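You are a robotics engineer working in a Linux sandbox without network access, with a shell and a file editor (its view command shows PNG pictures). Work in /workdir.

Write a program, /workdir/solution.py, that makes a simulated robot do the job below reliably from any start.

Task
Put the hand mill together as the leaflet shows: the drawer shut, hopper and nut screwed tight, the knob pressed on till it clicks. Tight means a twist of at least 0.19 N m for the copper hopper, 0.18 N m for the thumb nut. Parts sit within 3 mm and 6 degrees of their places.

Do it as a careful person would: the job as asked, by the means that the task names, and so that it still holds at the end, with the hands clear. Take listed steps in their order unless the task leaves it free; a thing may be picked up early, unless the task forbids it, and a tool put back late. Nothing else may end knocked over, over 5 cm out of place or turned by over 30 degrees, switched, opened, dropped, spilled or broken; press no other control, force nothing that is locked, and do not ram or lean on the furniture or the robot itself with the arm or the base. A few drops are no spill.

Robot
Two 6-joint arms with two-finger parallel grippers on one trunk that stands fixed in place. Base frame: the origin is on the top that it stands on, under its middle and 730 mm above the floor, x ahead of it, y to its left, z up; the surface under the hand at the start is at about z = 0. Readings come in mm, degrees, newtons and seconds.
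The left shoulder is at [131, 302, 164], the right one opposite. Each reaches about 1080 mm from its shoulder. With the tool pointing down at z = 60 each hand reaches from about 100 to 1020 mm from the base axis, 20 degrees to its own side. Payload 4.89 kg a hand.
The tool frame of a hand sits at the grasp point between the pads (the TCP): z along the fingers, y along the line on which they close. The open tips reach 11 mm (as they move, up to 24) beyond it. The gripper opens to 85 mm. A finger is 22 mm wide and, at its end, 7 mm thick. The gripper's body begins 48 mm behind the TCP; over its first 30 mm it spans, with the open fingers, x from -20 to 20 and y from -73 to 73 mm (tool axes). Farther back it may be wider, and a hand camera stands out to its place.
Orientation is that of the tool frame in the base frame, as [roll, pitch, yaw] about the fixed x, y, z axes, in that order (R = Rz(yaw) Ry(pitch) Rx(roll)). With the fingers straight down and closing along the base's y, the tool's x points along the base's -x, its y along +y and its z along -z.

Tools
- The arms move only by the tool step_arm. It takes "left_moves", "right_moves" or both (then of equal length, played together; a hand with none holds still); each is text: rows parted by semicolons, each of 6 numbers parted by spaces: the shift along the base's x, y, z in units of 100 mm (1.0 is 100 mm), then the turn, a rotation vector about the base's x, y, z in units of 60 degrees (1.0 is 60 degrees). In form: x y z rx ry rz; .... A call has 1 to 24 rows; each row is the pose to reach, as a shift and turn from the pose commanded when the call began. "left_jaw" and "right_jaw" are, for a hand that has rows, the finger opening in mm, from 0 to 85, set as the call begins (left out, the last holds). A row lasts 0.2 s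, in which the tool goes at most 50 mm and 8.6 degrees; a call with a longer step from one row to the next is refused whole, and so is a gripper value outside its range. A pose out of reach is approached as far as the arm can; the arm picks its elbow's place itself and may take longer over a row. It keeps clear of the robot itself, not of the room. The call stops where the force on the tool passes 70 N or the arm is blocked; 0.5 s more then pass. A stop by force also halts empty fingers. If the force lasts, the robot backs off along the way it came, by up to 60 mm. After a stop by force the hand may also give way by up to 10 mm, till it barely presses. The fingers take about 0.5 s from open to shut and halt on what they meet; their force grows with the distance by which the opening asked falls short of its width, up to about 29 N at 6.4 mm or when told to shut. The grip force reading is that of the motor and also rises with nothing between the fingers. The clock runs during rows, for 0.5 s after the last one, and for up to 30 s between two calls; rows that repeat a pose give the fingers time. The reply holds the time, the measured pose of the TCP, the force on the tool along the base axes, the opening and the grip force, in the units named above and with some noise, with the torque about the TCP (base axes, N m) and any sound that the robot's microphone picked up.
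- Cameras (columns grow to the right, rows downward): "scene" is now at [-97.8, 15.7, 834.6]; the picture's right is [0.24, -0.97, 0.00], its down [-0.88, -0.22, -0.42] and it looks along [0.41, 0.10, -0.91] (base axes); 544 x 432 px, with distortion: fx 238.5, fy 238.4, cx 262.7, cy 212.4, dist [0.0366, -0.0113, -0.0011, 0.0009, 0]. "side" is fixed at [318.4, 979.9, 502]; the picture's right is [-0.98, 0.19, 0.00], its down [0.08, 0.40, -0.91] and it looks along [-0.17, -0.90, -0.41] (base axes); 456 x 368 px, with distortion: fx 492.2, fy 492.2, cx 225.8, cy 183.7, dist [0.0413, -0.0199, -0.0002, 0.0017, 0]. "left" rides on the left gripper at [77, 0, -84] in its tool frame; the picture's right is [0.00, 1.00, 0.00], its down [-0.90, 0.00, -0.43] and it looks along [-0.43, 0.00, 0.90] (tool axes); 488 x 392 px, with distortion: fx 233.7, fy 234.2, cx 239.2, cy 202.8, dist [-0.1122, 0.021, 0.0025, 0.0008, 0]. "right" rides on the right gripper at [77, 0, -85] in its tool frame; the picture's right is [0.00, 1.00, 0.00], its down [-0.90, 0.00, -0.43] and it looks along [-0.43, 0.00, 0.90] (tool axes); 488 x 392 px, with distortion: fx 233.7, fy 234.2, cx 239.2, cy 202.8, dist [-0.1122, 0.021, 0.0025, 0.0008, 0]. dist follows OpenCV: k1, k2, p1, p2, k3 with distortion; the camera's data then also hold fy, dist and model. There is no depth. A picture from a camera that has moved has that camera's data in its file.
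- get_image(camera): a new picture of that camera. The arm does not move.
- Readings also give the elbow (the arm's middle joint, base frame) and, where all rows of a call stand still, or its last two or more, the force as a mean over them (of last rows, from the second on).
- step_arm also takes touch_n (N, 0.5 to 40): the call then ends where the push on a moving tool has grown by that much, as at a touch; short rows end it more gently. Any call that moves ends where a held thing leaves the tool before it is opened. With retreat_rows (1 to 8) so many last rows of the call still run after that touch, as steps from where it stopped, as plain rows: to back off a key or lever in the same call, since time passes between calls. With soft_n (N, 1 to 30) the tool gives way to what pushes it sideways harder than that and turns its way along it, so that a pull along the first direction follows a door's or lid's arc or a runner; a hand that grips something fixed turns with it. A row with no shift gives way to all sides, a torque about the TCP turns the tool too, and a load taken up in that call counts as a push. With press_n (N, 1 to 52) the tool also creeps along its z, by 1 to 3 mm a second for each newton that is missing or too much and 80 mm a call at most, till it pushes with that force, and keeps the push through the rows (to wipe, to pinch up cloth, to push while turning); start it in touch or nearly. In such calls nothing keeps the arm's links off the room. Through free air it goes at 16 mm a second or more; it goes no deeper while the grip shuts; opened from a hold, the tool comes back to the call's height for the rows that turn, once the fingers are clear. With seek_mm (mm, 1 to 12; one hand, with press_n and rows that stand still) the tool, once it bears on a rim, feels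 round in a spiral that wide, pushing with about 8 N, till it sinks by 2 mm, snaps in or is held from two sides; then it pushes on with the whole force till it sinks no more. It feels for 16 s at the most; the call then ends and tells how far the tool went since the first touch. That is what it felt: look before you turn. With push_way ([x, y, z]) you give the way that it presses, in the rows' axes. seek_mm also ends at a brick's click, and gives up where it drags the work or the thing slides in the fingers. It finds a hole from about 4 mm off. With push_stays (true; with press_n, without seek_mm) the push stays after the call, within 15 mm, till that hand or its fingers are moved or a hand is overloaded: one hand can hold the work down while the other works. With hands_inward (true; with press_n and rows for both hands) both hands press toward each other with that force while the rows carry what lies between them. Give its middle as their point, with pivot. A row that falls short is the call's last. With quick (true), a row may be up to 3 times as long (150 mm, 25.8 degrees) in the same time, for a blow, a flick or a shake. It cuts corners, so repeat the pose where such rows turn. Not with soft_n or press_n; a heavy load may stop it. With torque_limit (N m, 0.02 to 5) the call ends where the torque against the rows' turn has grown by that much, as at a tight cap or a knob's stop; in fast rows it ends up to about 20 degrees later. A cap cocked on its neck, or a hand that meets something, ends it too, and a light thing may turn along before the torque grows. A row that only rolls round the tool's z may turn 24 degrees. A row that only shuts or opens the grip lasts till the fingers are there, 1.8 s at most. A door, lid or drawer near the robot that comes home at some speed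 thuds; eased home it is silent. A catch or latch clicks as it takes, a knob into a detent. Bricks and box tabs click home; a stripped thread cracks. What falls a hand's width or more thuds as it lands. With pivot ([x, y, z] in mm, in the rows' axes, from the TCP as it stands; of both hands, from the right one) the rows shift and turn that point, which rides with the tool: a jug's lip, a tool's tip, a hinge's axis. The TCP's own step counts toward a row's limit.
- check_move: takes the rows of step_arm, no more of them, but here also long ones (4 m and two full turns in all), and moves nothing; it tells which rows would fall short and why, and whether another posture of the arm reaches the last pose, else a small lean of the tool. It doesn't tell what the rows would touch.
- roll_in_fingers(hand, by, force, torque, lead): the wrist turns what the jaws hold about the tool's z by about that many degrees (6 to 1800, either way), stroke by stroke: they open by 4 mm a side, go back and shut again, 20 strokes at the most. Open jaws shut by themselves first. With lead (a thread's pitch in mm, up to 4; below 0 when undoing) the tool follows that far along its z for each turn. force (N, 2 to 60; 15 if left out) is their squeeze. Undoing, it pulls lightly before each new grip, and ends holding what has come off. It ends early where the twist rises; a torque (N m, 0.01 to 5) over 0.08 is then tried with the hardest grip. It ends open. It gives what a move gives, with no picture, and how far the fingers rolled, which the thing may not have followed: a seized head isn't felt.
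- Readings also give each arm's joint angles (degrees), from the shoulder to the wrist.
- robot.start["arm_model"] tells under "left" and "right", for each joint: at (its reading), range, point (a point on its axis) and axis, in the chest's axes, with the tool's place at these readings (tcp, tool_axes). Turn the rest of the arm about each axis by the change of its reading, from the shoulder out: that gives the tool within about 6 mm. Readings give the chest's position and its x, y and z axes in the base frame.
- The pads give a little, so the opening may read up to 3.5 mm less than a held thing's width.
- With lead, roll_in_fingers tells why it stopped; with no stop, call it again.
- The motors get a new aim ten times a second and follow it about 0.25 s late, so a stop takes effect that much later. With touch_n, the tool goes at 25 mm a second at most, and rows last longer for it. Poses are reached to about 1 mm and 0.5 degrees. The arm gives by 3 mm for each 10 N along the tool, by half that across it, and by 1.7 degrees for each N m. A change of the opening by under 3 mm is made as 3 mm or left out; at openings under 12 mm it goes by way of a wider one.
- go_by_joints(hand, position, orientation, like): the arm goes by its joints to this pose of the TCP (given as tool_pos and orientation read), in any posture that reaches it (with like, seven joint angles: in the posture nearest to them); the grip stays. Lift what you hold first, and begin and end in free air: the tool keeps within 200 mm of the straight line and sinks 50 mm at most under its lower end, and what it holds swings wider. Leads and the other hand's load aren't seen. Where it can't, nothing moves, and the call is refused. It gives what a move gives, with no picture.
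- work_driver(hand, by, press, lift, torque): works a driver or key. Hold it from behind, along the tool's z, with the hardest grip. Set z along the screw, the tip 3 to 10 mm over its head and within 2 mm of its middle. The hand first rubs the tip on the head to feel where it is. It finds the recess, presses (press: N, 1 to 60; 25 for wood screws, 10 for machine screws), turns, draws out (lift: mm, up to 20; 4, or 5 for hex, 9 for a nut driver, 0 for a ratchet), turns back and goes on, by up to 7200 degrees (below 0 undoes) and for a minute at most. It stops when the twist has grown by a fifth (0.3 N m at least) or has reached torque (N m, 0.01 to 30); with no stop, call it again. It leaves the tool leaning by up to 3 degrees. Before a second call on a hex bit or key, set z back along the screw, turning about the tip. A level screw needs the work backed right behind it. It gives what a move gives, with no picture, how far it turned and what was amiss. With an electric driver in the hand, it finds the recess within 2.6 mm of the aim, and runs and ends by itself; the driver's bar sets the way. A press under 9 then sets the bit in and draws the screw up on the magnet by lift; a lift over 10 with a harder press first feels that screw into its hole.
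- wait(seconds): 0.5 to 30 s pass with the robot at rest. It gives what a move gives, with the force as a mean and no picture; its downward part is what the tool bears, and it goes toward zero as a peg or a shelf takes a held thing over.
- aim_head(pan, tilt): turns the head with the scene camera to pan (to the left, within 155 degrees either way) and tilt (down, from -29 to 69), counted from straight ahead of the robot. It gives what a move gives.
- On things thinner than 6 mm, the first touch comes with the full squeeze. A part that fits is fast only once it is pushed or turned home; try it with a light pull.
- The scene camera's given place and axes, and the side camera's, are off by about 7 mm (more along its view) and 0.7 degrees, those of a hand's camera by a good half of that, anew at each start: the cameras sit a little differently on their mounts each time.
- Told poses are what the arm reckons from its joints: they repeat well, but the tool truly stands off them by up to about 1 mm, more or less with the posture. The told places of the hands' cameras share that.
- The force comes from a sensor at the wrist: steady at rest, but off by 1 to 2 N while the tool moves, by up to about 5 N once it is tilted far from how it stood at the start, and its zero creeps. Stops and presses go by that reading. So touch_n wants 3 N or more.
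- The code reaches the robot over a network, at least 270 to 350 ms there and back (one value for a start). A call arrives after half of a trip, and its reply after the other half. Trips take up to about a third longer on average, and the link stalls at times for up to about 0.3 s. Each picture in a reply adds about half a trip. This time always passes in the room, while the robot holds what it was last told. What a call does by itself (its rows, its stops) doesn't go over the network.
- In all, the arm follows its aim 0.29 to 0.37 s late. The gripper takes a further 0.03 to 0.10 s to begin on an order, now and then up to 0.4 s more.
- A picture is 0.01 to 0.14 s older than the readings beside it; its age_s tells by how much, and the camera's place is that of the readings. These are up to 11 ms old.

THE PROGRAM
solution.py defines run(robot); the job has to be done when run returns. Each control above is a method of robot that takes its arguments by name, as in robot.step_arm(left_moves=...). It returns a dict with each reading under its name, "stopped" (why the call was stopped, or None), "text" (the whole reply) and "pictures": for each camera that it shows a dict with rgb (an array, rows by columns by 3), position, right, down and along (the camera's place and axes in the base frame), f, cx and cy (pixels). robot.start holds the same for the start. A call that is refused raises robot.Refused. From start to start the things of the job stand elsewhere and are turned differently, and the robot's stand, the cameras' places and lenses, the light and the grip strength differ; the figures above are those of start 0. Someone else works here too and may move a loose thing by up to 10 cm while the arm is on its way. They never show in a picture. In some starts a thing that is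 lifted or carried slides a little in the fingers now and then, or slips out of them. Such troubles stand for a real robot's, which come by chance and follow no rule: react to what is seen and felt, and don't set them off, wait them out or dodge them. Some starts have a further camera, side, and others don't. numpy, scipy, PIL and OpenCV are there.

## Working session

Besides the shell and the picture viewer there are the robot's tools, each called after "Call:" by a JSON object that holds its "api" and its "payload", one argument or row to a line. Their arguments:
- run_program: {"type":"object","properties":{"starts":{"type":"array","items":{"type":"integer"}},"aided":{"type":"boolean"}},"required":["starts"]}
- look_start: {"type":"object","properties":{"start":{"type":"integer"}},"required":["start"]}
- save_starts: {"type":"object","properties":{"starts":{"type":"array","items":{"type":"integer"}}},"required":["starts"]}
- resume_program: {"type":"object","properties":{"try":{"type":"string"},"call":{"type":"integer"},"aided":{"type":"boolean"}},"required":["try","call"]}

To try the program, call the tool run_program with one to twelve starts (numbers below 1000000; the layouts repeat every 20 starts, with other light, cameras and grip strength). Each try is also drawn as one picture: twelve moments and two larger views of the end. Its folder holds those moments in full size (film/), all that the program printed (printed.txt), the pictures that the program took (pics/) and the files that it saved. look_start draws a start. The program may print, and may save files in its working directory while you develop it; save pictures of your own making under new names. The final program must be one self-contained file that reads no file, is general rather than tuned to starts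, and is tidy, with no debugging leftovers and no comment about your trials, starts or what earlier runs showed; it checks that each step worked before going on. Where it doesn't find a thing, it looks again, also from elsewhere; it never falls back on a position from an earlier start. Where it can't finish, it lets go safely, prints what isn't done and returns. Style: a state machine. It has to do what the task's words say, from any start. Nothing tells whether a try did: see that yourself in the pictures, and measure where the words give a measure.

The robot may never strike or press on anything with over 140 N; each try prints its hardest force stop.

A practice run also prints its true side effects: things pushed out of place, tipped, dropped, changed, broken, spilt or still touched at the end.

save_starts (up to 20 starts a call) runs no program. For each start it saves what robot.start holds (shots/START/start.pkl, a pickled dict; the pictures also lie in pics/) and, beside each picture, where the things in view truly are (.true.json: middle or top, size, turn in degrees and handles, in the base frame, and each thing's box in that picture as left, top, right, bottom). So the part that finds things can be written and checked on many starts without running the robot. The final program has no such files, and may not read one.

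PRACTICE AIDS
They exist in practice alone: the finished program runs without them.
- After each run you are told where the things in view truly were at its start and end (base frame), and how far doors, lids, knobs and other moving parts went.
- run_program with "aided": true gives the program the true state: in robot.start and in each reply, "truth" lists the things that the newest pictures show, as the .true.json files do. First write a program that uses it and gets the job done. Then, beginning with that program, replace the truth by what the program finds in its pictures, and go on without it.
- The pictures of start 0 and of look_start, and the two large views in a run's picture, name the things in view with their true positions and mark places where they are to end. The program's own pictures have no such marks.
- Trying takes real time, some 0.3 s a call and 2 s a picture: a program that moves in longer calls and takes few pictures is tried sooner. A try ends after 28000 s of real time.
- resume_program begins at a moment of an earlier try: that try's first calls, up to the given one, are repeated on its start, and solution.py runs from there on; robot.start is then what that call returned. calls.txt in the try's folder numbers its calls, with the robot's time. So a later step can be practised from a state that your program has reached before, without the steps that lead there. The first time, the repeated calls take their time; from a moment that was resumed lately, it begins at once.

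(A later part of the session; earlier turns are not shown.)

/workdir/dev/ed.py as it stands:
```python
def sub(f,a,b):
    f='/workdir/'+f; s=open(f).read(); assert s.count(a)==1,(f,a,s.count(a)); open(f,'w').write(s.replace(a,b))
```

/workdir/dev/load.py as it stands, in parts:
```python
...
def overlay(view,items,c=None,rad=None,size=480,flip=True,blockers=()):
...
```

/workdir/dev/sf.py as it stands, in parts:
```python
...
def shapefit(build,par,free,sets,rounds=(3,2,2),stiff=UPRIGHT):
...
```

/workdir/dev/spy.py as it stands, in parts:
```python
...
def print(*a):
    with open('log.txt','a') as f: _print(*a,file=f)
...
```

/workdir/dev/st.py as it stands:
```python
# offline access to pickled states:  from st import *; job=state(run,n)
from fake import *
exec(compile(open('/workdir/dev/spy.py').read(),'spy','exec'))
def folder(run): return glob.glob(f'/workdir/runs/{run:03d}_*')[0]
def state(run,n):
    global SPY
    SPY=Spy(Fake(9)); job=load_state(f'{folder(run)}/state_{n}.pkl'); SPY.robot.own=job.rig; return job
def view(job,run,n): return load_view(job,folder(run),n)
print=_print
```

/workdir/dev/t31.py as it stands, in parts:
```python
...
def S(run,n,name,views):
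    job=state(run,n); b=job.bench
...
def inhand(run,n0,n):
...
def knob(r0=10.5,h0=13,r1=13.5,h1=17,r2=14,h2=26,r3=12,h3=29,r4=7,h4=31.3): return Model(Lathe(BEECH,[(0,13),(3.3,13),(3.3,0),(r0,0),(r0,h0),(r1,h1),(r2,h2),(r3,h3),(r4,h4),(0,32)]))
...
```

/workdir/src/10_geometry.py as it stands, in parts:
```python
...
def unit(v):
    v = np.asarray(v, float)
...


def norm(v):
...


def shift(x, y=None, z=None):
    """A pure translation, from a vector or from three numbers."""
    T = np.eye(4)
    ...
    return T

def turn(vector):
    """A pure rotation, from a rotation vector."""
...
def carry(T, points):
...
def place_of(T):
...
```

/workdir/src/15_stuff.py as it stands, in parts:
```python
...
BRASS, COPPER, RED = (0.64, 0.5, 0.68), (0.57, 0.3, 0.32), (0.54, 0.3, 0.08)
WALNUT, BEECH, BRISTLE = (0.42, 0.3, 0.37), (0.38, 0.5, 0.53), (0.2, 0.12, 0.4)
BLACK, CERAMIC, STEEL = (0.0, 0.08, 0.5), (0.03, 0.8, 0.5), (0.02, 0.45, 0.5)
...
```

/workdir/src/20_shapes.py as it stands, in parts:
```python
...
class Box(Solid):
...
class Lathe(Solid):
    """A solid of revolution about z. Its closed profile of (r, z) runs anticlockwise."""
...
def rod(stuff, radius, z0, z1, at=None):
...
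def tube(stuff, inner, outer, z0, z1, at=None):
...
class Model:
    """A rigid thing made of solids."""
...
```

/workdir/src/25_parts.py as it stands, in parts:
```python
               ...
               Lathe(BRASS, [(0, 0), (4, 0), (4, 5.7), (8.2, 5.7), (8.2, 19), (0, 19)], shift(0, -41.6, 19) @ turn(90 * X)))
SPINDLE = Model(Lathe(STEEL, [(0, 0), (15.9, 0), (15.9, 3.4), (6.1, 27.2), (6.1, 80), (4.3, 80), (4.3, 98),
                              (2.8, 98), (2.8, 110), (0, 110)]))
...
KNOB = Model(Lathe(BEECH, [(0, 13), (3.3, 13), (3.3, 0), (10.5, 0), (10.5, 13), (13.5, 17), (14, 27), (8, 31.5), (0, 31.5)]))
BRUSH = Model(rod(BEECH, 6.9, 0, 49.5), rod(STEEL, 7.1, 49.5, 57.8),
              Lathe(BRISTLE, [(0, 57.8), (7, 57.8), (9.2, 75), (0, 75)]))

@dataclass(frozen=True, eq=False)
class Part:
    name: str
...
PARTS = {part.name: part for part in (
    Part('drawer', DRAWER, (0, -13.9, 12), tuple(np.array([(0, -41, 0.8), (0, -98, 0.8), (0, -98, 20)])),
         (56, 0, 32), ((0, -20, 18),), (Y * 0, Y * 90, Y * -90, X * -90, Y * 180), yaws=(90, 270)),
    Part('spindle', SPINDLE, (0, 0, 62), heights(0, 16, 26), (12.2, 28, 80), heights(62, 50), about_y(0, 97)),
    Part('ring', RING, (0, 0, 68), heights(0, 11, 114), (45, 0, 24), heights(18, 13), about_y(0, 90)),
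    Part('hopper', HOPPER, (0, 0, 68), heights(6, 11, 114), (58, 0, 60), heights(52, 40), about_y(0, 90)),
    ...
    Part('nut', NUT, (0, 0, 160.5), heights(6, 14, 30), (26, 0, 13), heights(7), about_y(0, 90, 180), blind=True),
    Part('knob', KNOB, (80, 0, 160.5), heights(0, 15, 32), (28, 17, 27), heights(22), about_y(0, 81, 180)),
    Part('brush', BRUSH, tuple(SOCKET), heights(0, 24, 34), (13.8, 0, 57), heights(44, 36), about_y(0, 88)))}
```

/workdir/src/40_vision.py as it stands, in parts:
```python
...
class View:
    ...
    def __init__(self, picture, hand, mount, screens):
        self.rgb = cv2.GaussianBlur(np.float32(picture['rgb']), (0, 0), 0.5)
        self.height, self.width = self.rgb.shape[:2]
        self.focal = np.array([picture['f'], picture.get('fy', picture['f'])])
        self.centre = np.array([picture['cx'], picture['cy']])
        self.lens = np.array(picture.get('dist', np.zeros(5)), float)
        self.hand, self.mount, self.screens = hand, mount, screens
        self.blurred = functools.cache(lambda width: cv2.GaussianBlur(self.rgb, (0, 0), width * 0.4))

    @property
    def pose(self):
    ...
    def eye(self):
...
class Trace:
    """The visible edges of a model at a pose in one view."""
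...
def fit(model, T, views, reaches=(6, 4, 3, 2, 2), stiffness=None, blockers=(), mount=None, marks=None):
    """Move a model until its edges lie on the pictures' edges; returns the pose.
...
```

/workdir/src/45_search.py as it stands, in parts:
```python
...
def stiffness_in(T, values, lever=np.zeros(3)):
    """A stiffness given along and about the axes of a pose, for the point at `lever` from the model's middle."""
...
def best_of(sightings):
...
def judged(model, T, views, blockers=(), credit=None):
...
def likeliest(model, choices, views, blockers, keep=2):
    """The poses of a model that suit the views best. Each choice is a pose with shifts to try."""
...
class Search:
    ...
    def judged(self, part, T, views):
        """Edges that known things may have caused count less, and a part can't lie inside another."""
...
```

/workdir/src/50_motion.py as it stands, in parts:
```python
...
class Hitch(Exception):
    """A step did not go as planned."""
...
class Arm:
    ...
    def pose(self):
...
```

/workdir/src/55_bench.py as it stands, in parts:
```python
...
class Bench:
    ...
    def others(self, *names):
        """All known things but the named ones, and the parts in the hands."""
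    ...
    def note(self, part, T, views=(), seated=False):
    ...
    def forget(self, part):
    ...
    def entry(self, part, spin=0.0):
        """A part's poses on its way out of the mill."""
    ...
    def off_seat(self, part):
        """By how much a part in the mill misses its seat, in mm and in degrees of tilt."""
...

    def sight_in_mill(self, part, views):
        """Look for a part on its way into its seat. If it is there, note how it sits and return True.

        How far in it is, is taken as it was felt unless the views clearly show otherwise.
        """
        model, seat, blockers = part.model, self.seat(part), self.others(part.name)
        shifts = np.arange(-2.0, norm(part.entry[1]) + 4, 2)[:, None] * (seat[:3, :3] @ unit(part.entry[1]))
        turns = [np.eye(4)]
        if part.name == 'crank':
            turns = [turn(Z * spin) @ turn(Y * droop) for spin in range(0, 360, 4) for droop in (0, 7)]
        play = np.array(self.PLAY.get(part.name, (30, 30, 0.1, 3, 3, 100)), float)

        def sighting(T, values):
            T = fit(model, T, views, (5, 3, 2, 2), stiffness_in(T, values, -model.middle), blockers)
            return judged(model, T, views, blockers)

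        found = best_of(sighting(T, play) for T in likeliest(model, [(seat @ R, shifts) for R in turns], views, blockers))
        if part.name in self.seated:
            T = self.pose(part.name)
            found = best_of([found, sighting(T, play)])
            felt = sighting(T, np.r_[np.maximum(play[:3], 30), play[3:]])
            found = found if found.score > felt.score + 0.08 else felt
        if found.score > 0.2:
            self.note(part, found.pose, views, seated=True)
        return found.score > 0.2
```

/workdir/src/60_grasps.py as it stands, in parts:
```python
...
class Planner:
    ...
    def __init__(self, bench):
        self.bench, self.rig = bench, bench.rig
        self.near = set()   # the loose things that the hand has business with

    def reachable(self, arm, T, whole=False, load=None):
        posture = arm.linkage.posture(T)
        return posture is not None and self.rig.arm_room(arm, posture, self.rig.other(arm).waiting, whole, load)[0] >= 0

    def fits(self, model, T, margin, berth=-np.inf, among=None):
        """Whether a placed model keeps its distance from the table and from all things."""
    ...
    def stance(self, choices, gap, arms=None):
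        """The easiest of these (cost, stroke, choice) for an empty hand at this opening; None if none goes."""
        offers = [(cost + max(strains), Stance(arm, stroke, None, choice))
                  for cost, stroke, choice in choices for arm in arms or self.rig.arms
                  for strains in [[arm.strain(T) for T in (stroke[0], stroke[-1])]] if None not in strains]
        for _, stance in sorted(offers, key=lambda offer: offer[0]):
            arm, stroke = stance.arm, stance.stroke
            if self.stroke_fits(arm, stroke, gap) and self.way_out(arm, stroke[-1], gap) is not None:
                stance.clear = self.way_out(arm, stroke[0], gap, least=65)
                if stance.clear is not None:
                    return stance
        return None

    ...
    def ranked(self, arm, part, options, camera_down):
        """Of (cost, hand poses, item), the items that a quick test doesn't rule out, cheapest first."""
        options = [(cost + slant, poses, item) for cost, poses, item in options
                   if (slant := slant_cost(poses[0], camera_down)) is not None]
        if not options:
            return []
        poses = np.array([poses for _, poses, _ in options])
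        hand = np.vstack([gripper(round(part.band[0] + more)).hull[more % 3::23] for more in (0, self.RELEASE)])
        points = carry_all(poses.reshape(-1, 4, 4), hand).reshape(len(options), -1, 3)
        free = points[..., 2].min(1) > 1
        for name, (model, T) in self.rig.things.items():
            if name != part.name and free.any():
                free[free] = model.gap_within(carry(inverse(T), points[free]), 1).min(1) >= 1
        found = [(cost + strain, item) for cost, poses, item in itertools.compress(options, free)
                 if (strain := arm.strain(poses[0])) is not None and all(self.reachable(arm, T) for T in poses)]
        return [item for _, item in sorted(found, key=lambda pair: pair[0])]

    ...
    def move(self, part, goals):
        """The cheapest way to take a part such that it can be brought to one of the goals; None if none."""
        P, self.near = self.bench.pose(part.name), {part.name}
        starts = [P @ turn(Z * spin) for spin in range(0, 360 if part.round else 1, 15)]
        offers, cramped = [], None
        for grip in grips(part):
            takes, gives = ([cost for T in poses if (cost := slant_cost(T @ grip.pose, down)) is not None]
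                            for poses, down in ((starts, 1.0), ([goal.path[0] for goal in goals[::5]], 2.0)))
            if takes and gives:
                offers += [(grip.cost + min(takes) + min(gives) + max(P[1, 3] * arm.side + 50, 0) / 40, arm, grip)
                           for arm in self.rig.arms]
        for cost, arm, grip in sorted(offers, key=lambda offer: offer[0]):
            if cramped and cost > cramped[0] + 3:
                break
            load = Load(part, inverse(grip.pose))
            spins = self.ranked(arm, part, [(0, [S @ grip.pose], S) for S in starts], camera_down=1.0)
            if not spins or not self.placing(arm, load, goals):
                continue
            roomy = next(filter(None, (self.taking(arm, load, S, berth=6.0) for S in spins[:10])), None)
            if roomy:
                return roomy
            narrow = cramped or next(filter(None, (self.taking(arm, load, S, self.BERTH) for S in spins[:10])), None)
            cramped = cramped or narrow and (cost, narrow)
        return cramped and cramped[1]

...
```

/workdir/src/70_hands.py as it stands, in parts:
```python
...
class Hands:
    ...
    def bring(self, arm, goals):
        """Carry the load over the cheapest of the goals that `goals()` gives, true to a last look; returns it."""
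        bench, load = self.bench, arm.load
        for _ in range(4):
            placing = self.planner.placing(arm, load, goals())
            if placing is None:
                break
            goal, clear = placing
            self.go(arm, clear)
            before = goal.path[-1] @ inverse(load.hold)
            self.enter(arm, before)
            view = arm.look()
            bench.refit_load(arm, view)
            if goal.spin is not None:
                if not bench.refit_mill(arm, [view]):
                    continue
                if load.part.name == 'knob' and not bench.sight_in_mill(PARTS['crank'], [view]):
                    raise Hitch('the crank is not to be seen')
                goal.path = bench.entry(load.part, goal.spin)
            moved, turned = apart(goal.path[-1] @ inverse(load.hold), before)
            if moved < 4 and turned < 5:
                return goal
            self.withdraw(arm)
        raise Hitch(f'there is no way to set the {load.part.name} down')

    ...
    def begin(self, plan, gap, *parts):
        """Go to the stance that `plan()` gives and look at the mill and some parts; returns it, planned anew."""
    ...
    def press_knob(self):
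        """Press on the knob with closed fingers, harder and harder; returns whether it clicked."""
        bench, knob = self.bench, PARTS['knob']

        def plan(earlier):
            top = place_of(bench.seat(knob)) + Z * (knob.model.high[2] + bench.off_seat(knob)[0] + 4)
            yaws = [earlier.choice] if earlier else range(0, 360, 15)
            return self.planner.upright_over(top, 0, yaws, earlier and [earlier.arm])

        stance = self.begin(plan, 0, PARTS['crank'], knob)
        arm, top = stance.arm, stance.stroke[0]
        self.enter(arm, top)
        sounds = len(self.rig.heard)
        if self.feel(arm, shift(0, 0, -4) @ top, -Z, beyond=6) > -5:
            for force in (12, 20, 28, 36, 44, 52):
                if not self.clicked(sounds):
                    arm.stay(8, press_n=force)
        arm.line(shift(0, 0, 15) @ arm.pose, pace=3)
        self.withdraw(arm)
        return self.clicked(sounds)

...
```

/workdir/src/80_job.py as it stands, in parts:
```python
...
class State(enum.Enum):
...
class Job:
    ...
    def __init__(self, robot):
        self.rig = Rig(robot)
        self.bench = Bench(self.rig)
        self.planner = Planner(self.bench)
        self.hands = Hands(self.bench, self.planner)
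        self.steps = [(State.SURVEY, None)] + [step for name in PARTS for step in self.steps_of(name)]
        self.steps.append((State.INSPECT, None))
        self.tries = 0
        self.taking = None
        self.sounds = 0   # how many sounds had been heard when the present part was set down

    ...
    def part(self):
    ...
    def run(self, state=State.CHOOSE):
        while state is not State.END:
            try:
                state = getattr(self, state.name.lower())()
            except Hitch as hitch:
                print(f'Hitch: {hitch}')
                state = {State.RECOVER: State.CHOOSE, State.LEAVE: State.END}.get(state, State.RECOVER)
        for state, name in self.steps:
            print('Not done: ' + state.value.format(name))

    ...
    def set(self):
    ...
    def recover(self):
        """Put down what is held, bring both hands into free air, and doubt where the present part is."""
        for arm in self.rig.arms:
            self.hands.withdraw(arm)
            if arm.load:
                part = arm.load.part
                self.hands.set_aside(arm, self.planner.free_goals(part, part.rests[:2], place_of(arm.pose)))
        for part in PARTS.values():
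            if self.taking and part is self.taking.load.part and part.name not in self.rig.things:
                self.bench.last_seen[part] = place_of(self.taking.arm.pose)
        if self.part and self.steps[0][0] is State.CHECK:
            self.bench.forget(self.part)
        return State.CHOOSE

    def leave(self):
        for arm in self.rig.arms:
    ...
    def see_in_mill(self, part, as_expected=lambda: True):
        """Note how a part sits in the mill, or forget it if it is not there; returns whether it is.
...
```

View /tmp/a.png

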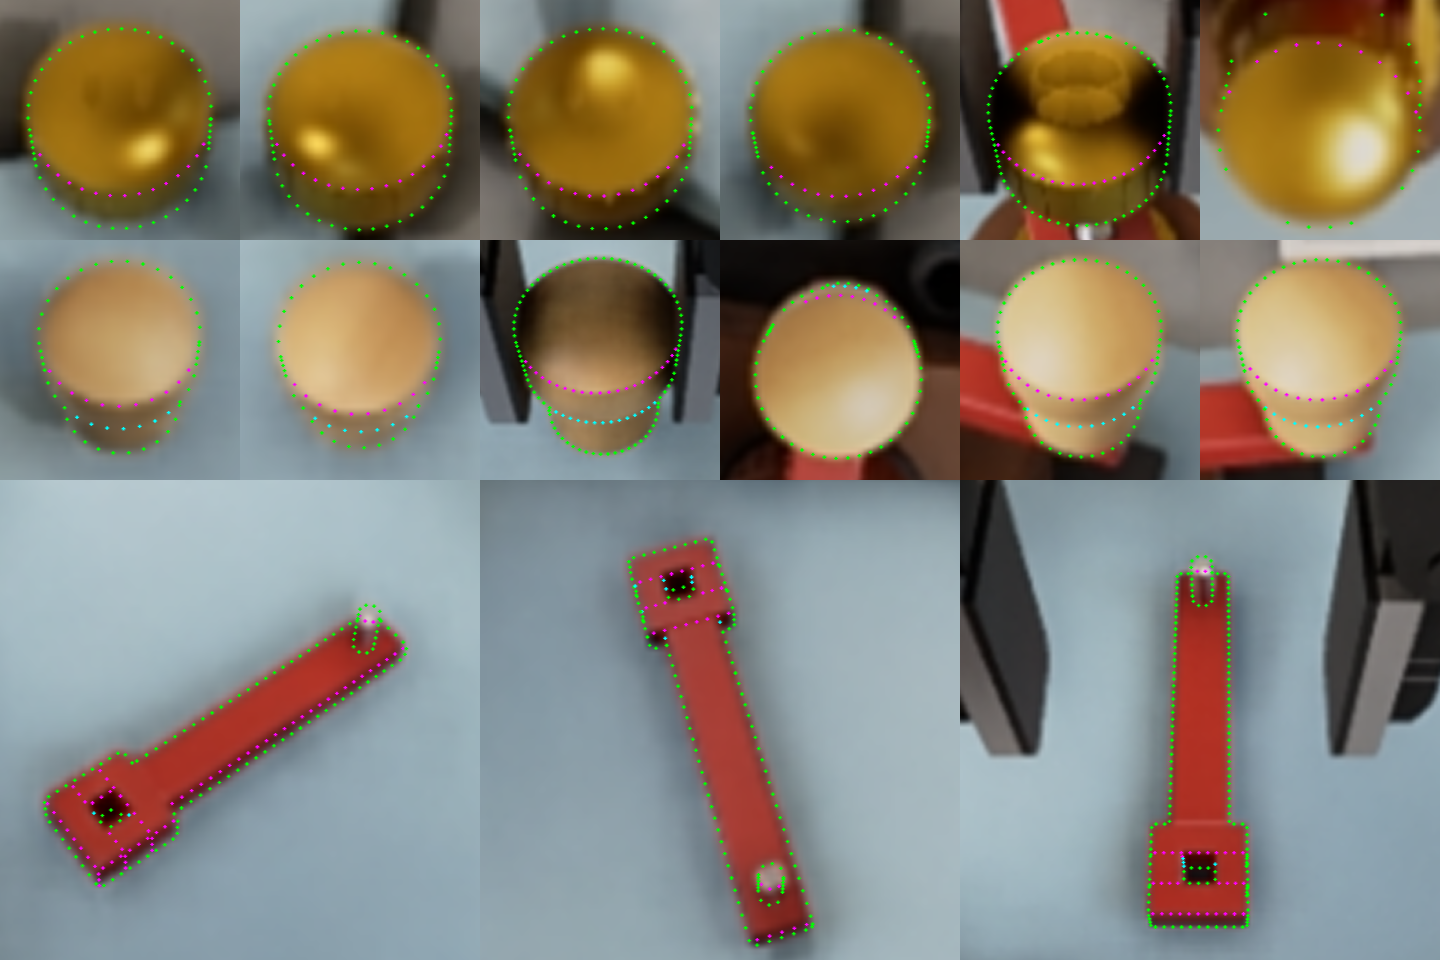

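```bash
cd /workdir/dev; cat > t32.py <<'EOF'
exec(open('t31.py').read().split('def dome')[0])
ims=[]
def show(m,sets,n=2):
    for s in sets:
        for v in s[1][:n]: ims.append(overlay(v,[(m,s[0])],size=240,blockers=s[2]))
def proof(run,n,name,more=()):
    s=S(run,n,name,more); b=state(run,n).bench; s[1]+=b.proof[PARTS[name]]; return s
def crank(w=11,a=7,L=87,p=78,h=9,pr=2.7,ph=21,hole=3.7,ah=9,a0=0): return Model(Box(RED,(-w,w),(-w,w),(0,h)),Box(BLACK,(-hole,hole),(-hole,hole),(-.05,h+.05)),Box(RED,(w,L),(-a,a),(a0,ah)),rod(STEEL,pr,ah,ph,shift(p,0,0)))
s=S(40,381,'crank',(381,369)); st=state(40,381).bench.pose('stand'); s[0]=st@shift(0,0,151.5); s[1]=[view(state(40,545),40,n) for n in (381,515,517,535,543)]; s[2]=s[2]+[(KNOB,shift(315.3,-27,172.5))]; s[1]=s[1][1:]
sets=[S(40,257,'crank',(253,255,257,260)),s]
par,mc=shapefit(crank,dict(w=11,a=7,L=87,p=78,h=9,pr=2.7,ph=21,hole=3.7,ah=9,a0=0),['w','a','L','p','h','pr','hole','ah','a0'],sets); show(mc,sets[1:],3)
def collar(r=15.9,h=9.5,i=5.3): return Model(tube(BRASS,i,r,0,h))
sets=[proof(40,213,'collar',(215,)),inhand(40,213,227)]; par,m=shapefit(collar,dict(r=15.9,h=9.5,i=5.3),['r','h','i'],sets); show(m,sets,1)
def lid(i=6.5,r0=25.8,h0=6,r=28.8,h=17.8): return Model(Lathe(WALNUT,[(i,0),(r0,0),(r0,h0),(r,h0),(r,h),(i,h)]))
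sets=[proof(40,183,'lid',(186,)),inhand(40,183,198)]; par,m=shapefit(lid,dict(i=6.5,r0=25.8,h0=6,r=28.8,h=17.8),['i','r0','h0','r','h'],sets); show(m,sets,1)
def brush(r=6.9,h=49.5,r1=7.1,h1=57.8,r2=7,r3=9.2,top=75): return Model(rod(BEECH,r,0,h),rod(STEEL,r1,h,h1),Lathe(BRISTLE,[(0,h1),(r2,h1),(r3,top),(0,top)]))
s=proof(40,47,'brush'); j=state(40,47); s[1]=[view(j,40,n) for n in (215,253,255,257,301,303,305,412,414,416,30,32,34,36)]; s[2]=[]
s[1]=[v for v in s[1] if len(Trace(v,BRUSH,s[0]).points)>30]; print(len(s[1]))
par,m=shapefit(brush,dict(r=6.9,h=49.5,r1=7.1,h1=57.8,r2=7,r3=9.2,top=76),['r','h','r1','h1','r2','r3','top'],[s]); show(m,[s],5)
def spindle(r=15.9,h=3.4,r1=6.1,h1=27.2,h2=80,r2=4.3,h3=98,r3=2.8): return Model(Lathe(STEEL,[(0,0),(r,0),(r,h),(r1,h1),(r1,h2),(r2,h2),(r2,h3),(r3,h3),(r3,110),(0,110)]))
sets=[proof(40,88,'spindle',(90,)),inhand(40,88,101),S(40,114,'spindle',(114,))]; par,m=shapefit(spindle,dict(r=15.9,h=3.4,r1=6.1,h1=27.2,h2=80,r2=4.3,h3=98,r3=2.8),['r','h','r1','h1','h2','r2','h3','r3'],sets); show(m,sets,1)
def ring(i=17,r=22.5,h=24): return Model(tube(CERAMIC,i,r,0,h))
sets=[proof(40,114,'ring',(116,)),inhand(40,114,128)]; par,m=shapefit(ring,dict(i=17,r=22.5,h=24),['i','r','h'],sets); show(m,sets[1:],1)
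def hop(i=26.4,r=29,h=60): return Model(tube(COPPER,i,r,0,h))
sets=[proof(40,144,'hopper',(146,)),inhand(40,144,158)]; par,m=shapefit(hop,dict(i=26.4,r=29,h=60),['i','r','h'],sets); show(m,sets,1)
while len(ims)%6: ims.append(ims[0]*0)
cv2.imwrite('/tmp/a.png',np.vstack([np.hstack(ims[k:k+6]) for k in range(0,len(ims),6)]))
EOF
export OMP_NUM_THREADS=1 OPENBLAS_NUM_THREADS=1; time python3 t32.py
```

```text
{'w': 10.85, 'a': 6.89, 'L': 86.58, 'p': 78.01, 'h': 9.07, 'pr': 2.55, 'hole': 3.65, 'ah': 8.37, 'a0': 1.66} score [np.float64(0.7), np.float64(0.47)]
{'r': 15.69, 'h': 9.84, 'i': 5.19} score [np.float64(0.82), np.float64(0.65)]
{'i': 6.51, 'r0': 23.77, 'h0': 5.98, 'r': 28.55, 'h': 17.66} score [np.float64(0.83), np.float64(0.64)]
12
{'r': 6.76, 'h': 49.72, 'r1': 6.9, 'h1': 57.8, 'r2': 6.83, 'r3': 8.98, 'top': 74.14} score [np.float64(0.76)]
{'r': 15.72, 'h': 5.67, 'r1': 6.12, 'h1': 26.34, 'h2': 80.56, 'r2': 4.06, 'h3': 97.79, 'r3': 2.91} score [np.float64(0.64), np.float64(0.64), np.float64(0.41)]
{'i': 16.9, 'r': 22.44, 'h': 23.12} score [np.float64(0.74), np.float64(0.79)]
{'i': 26.36, 'r': 28.82, 'h': 59.18} score [np.float64(0.81), np.float64(0.67)]
real	0m7.712s
user	0m7.289s
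sys	0m0.286s
```

View /tmp/a.png

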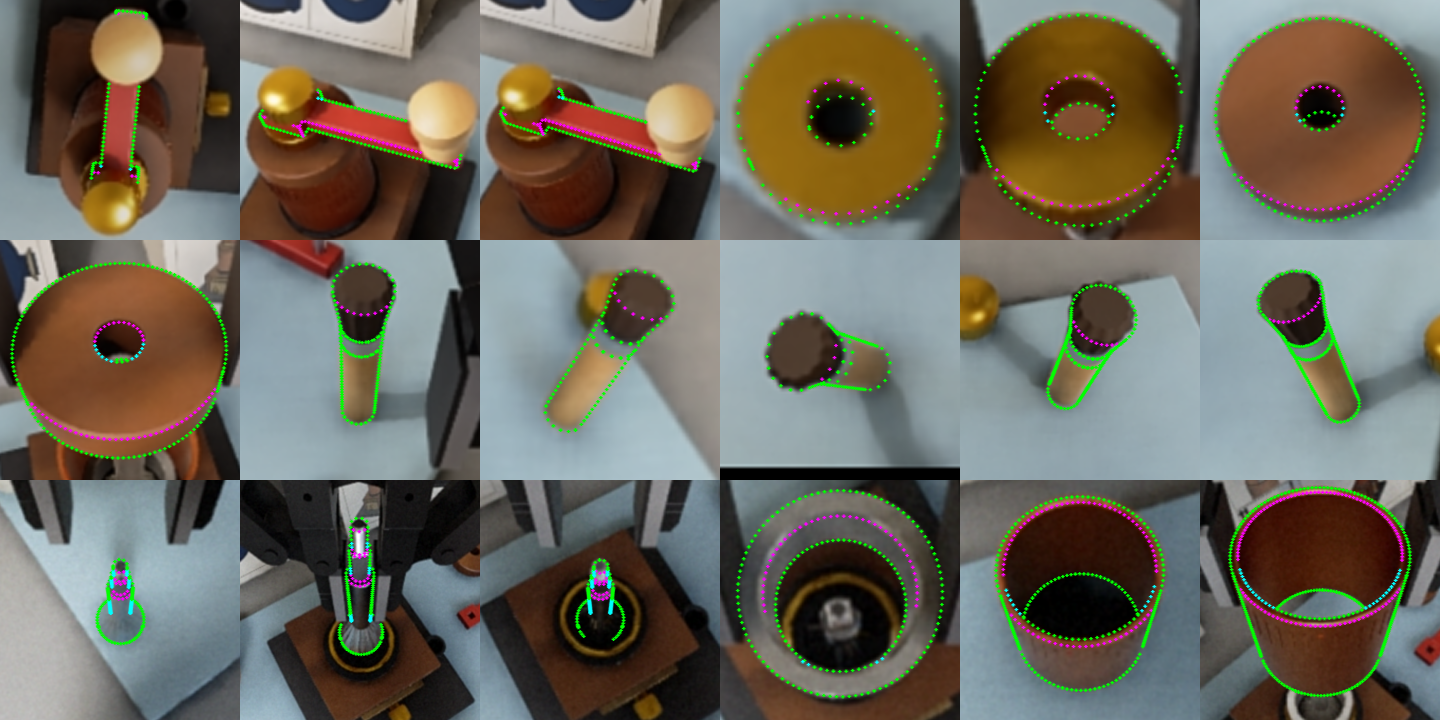

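```bash
cd /workdir/dev; python3 - <<'EOF'
from ed import sub
s=open('/workdir/src/25_parts.py').read()
i,j=s.index('SPINDLE = Model'),s.index('@dataclass(frozen=True, eq=False)\nclass Part')
s=s[:i]+'''SPINDLE = Model(Lathe(STEEL, [(0, 0), (15.8, 0), (15.8, 5), (6.1, 26.5), (6.1, 80.5), (4.1, 80.5), (4.1, 98),
                              (2.9, 98), (2.9, 110), (0, 110)]))
RING = Model(tube(CERAMIC, 16.9, 22.45, 0, 23.4))
HOPPER = Model(tube(COPPER, 26.4, 28.85, 0, 59.4))
LID = Model(Lathe(WALNUT, [(6.5, 0), (25.8, 0), (25.8, 6), (28.6, 6), (28.6, 17.7), (6.5, 17.7)]))
COLLAR = Model(tube(BRASS, 5.2, 15.7, 0, 9.8))
CRANK_PIN = np.array([78.0, 0.0, 9.0])
CRANK = Model(Box(RED, (-10.9, 10.9), (-10.9, 10.9), (0, 9)), Box(BLACK, (-3.6, 3.6), (-3.6, 3.6), (-0.05, 9.05)),
              Box(RED, (10.9, 86.6), (-6.9, 6.9), (1, 8.5)), rod(STEEL, 2.6, -0.5, 12, shift(CRANK_PIN)))
NUT = Model(Lathe(BRASS, [(0, 11), (3.3, 11), (3.3, 0), (12.9, 0), (12.9, 11.8), (10.9, 14.4), (6, 16.3), (0, 17)]))
KNOB = Model(Lathe(BEECH, [(0, 13), (3.3, 13), (3.3, 0), (10.8, 0), (10.8, 13), (13.6, 16.7), (14, 26.7), (7, 31.2),
                           (0, 32)]))
BRUSH = Model(rod(BEECH, 6.8, 0, 49.7), rod(STEEL, 6.9, 49.7, 57.8),
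              Lathe(BRISTLE, [(0, 57.8), (6.85, 57.8), (9.1, 74.8), (0, 74.8)]))


'''+s[j:]
s=s.replace("KNOB, (80, 0, 160.5)","KNOB, (CRANK_PIN[0], 0, 160.5)")
open('/workdir/src/25_parts.py','w').write(s)
sub('src/40_vision.py','''        self.rgb = cv2.GaussianBlur(np.float32(picture['rgb']), (0, 0), 0.5)
        self.height, self.width = self.rgb.shape[:2]
''','''        self.raw = np.array(picture['rgb'], np.uint8)
        self.height, self.width = self.raw.shape[:2]
''')
sub('src/40_vision.py','''        self.blurred = functools.cache(lambda width: cv2.GaussianBlur(self.rgb, (0, 0), width * 0.4))

''','''
    @functools.lru_cache(20)
    def blurred(self, width):
        return cv2.GaussianBlur(np.float32(self.raw), (0, 0), np.hypot(0.5, 0.4 * width))

    @property
    def rgb(self):
        return self.blurred(0)

''')
s=open('/workdir/src/55_bench.py').read()
i=s.index('    def sight_in_mill')
s=s[:i]+'''    def sight_in_mill(self, part, views):
        """Look for a part on its way into its seat. If it is there, note how it sits and return True.

        How far in it is, is taken as it was felt unless the views clearly show otherwise.
        """
        model, seat, blockers = part.model, self.seat(part), self.others(part.name)
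        way, free = seat[:3, :3] @ unit(part.entry[1]), np.array(self.PLAY.get(part.name, (30, 30, 0.1, 3, 3, 100)))
        held = np.r_[np.maximum(free[:3], 30 * abs(unit(part.entry[1]))), free[3:]]
        shifts, turns = np.arange(-2.0, norm(part.entry[1]) + 4, 2)[:, None] * way, [np.eye(4)]
        if part.name == 'crank':
            turns = [turn(Z * spin) @ turn(Y * droop) for spin in range(0, 360, 4) for droop in (0, 7)]
            shifts, free = (0 * shifts[:1], held) if 'nut' in self.seated else (shifts, free)

        def sighting(T, play):
            T = fit(model, T, views, (5, 3, 2, 2), stiffness_in(T, play, -model.middle), blockers)
            return judged(model, T, views, blockers)

        found = best_of(sighting(T, free) for T in likeliest(model, [(seat @ R, shifts) for R in turns], views, blockers))
        if part.name in self.seated:
            T = self.pose(part.name).copy()
            T[:3, 3] = place_of(seat) + way * max((place_of(T) - place_of(seat)) @ way, 0)
            felt, found = sighting(T, held), best_of([found, sighting(T, free)])
            found = found if found.score > max(felt.score + 0.08, 0.25) else felt
        if found.score > 0.2:
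            self.note(part, found.pose, views, seated=True)
        return found.score > 0.2
'''
open('/workdir/src/55_bench.py','w').write(s)
sub('src/70_hands.py','''                if load.part.name == 'knob' and not bench.sight_in_mill(PARTS['crank'], [view]):
                    raise Hitch('the crank is not to be seen')
''','')
sub('src/70_hands.py','''            top = place_of(bench.seat(knob)) + Z * (knob.model.high[2] + bench.off_seat(knob)[0] + 4)
''','''            top = carry(bench.pose('knob'), Z * (knob.model.high[2] + 4))
''')
sub('src/70_hands.py',"stance = self.begin(plan, 0, PARTS['crank'], knob)","stance = self.begin(plan, 0, knob)")
# whim
sub('src/60_grasps.py','''        self.near = set()   # the loose things that the hand has business with
''','''        self.near = set()   # the loose things that the hand has business with
        self.whim = 0.0     # how much chance adds to costs, so that what failed is next tried otherwise

    def cheapest_first(self, offers):
        """Sorts tuples that begin with a cost."""
        return sorted(offers, key=lambda offer: offer[0] + self.whim * self.rig.chance.random())
''')
sub('src/60_grasps.py','for _, stance in sorted(offers, key=lambda offer: offer[0]):','for _, stance in self.cheapest_first(offers):')
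sub('src/60_grasps.py','return [item for _, item in sorted(found, key=lambda pair: pair[0])]','return [item for _, item in self.cheapest_first(found)]')
sub('src/60_grasps.py','for cost, arm, grip in sorted(offers, key=lambda offer: offer[0]):','for cost, arm, grip in self.cheapest_first(offers):')
sub('src/80_job.py','''                print(f'Hitch: {hitch}')
''','''                print(f'Hitch: {hitch}')
                self.planner.whim = min(self.planner.whim + 1.5, 8)
''')
sub('src/80_job.py','''        self.tries = 0
        return State.CHOOSE
''','''        self.tries = self.planner.whim = 0
        return State.CHOOSE
''')
sub('src/80_job.py','''        if self.part and self.steps[0][0] is State.CHECK:
            self.bench.forget(self.part)
''','''        if self.part and self.steps[0][0] is State.CHECK:
            self.bench.forget(self.part)
        if self.part is PARTS['knob']:
            self.see_in_mill(PARTS['crank'])
''')
EOF
export OMP_NUM_THREADS=1 OPENBLAS_NUM_THREADS=1; time python3 dry.py
```

```text
{'drawer': 292, 'spindle': 280, 'ring': 304, 'hopper': 328, 'lid': 139, 'collar': 144, 'crank': 248, 'nut': 144, 'knob': 144, 'brush': 361} t2
start1 dra l 0>0|[r]|spi l -47>50|rin l 30>30 t9|hop l 0>0|[r]|lid r 0>0|col r -33>10|dir 60|cra r 0>0|nut r 0>0|[l]|[r]|kno(aside) r 18>1|kno r -31>50|[r]|bru r 30>30
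start14 dra l 0>0|[r]|spi(aside) r 43>43|spi l -37>60|rin l 30>30 t10|hop l 0>0|[r]|lid r 0>0|bru(aside) r 20>20|collar FAILED t26|dir 60|kno(aside) r 0>0|crank FAILED|nut r -31>20|[r]|[r]|kno r 0>0|[r]|bru r 60>60 t6
start20 dra l 0>0|[l]|spi l 20>20|rin l 13>30|hop l 0>0|[l]|lid r 0>0|col r 29>-10|dir 60|crank FAILED|nut r 0>0|[r]|[l]|kno r 51>-30|[l]|bru r 30>30
start21 dra l 0>0|[r]|spi l -37>60|rin l 30>30 t9|hop l 0>0|[r]|lid r 0>0|col r 54>10|dir 60|cra r 10>10|nut r 0>0|[l]|[r]|kno(aside) r 23>1|kno r -31>50|[r]|bru r 30>30
start22 col(aside) r 0>0|dra l 0>0|[r]|spi l -47>50|rin l 30>30 t10|hop l 0>0|[r]|lid r 15>-10|col r 0>0|dir 60|cra r 0>0|nut r 0>0|[l]|[r]|kno(aside) r 7>1|kno r -25>60|[r]|bru r 30>30
start23 dra l 0>0|[l]|spi l 20>20|rin l 30>30 t7|hop l 0>0|[l]|lid r 0>0|col r 18>-30|dir 60|cra r 10>10|nut r 0>0|[l]|[l]|kno r 0>0|[l]|bru r 30>30
start24 dra l 0>0|[l]|spi l 0>0|rin l 30>30 t8|hop l 21>0|[l]|lid r 0>0|col r 0>0|dir 60|cra l 10>10|nut r 0>0|[l]|[l]|kno(aside) r 7>1|kno r -25>60|[r]|bru r 30>30
start25 dra l 0>0|[r]|spi(aside) l 22>3|spi r -37>60|rin l 30>30 t10|hop l 0>0|[r]|lid r 0>0|col r 0>0|dir 60|cra r 10>10|nut(aside) l -40>50|nut l -33>60|[l]|[r]|kno r 10>10|[r]|bru l 30>30
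start26 dra l 0>0|[l]|spi l 0>0|rin l 30>30 t7|hop l 0>0|[l]|lid r 0>0|col r 0>0|dir 60|cra r 0>0|nut(aside) r -33>60|nut r -30>60|[l]|[l]|kno r 0>0|[r]|bru r 30>30
start27 kno(aside) l 0>0|dra l 0>0|[l]|spi l 30>30|rin l 30>30 t6|hop l 0>0|[l]|lid r 0>0|col r -33>10|dir 60|cra r 0>0|bru(aside) r 10>10|nut FAILED|[l]|[l] t26|kno r 0>0|[r]|bru r 30>30
start28 lid(aside) r 0>0|nut(aside) r 0>0|dra l 0>0|[r]|spi l 0>0|rin l 30>30 t7|hop l 0>0|[l]|lid r 0>0|col r -27>20|dir 60|cra l 10>10|nut r 0>0|[l]|[l]|kno r 10>10|[l]|bru r 30>30
start30 dra l 0>0|[l]|spi l 0>0|rin l 30>30 t8|hop l 0>0|[r]|lid r 0>0|col r -18>30|dir 60|cra r 0>0|nut r 10>10|[l]|[r]|kno r -33>50|[r]|bru r 30>30
real	5m2.852s
user	5m0.413s
sys	0m0.199s
```

```bash
cd /workdir; ./go && python3 -c "import solution"
```

```text
(no output)
```

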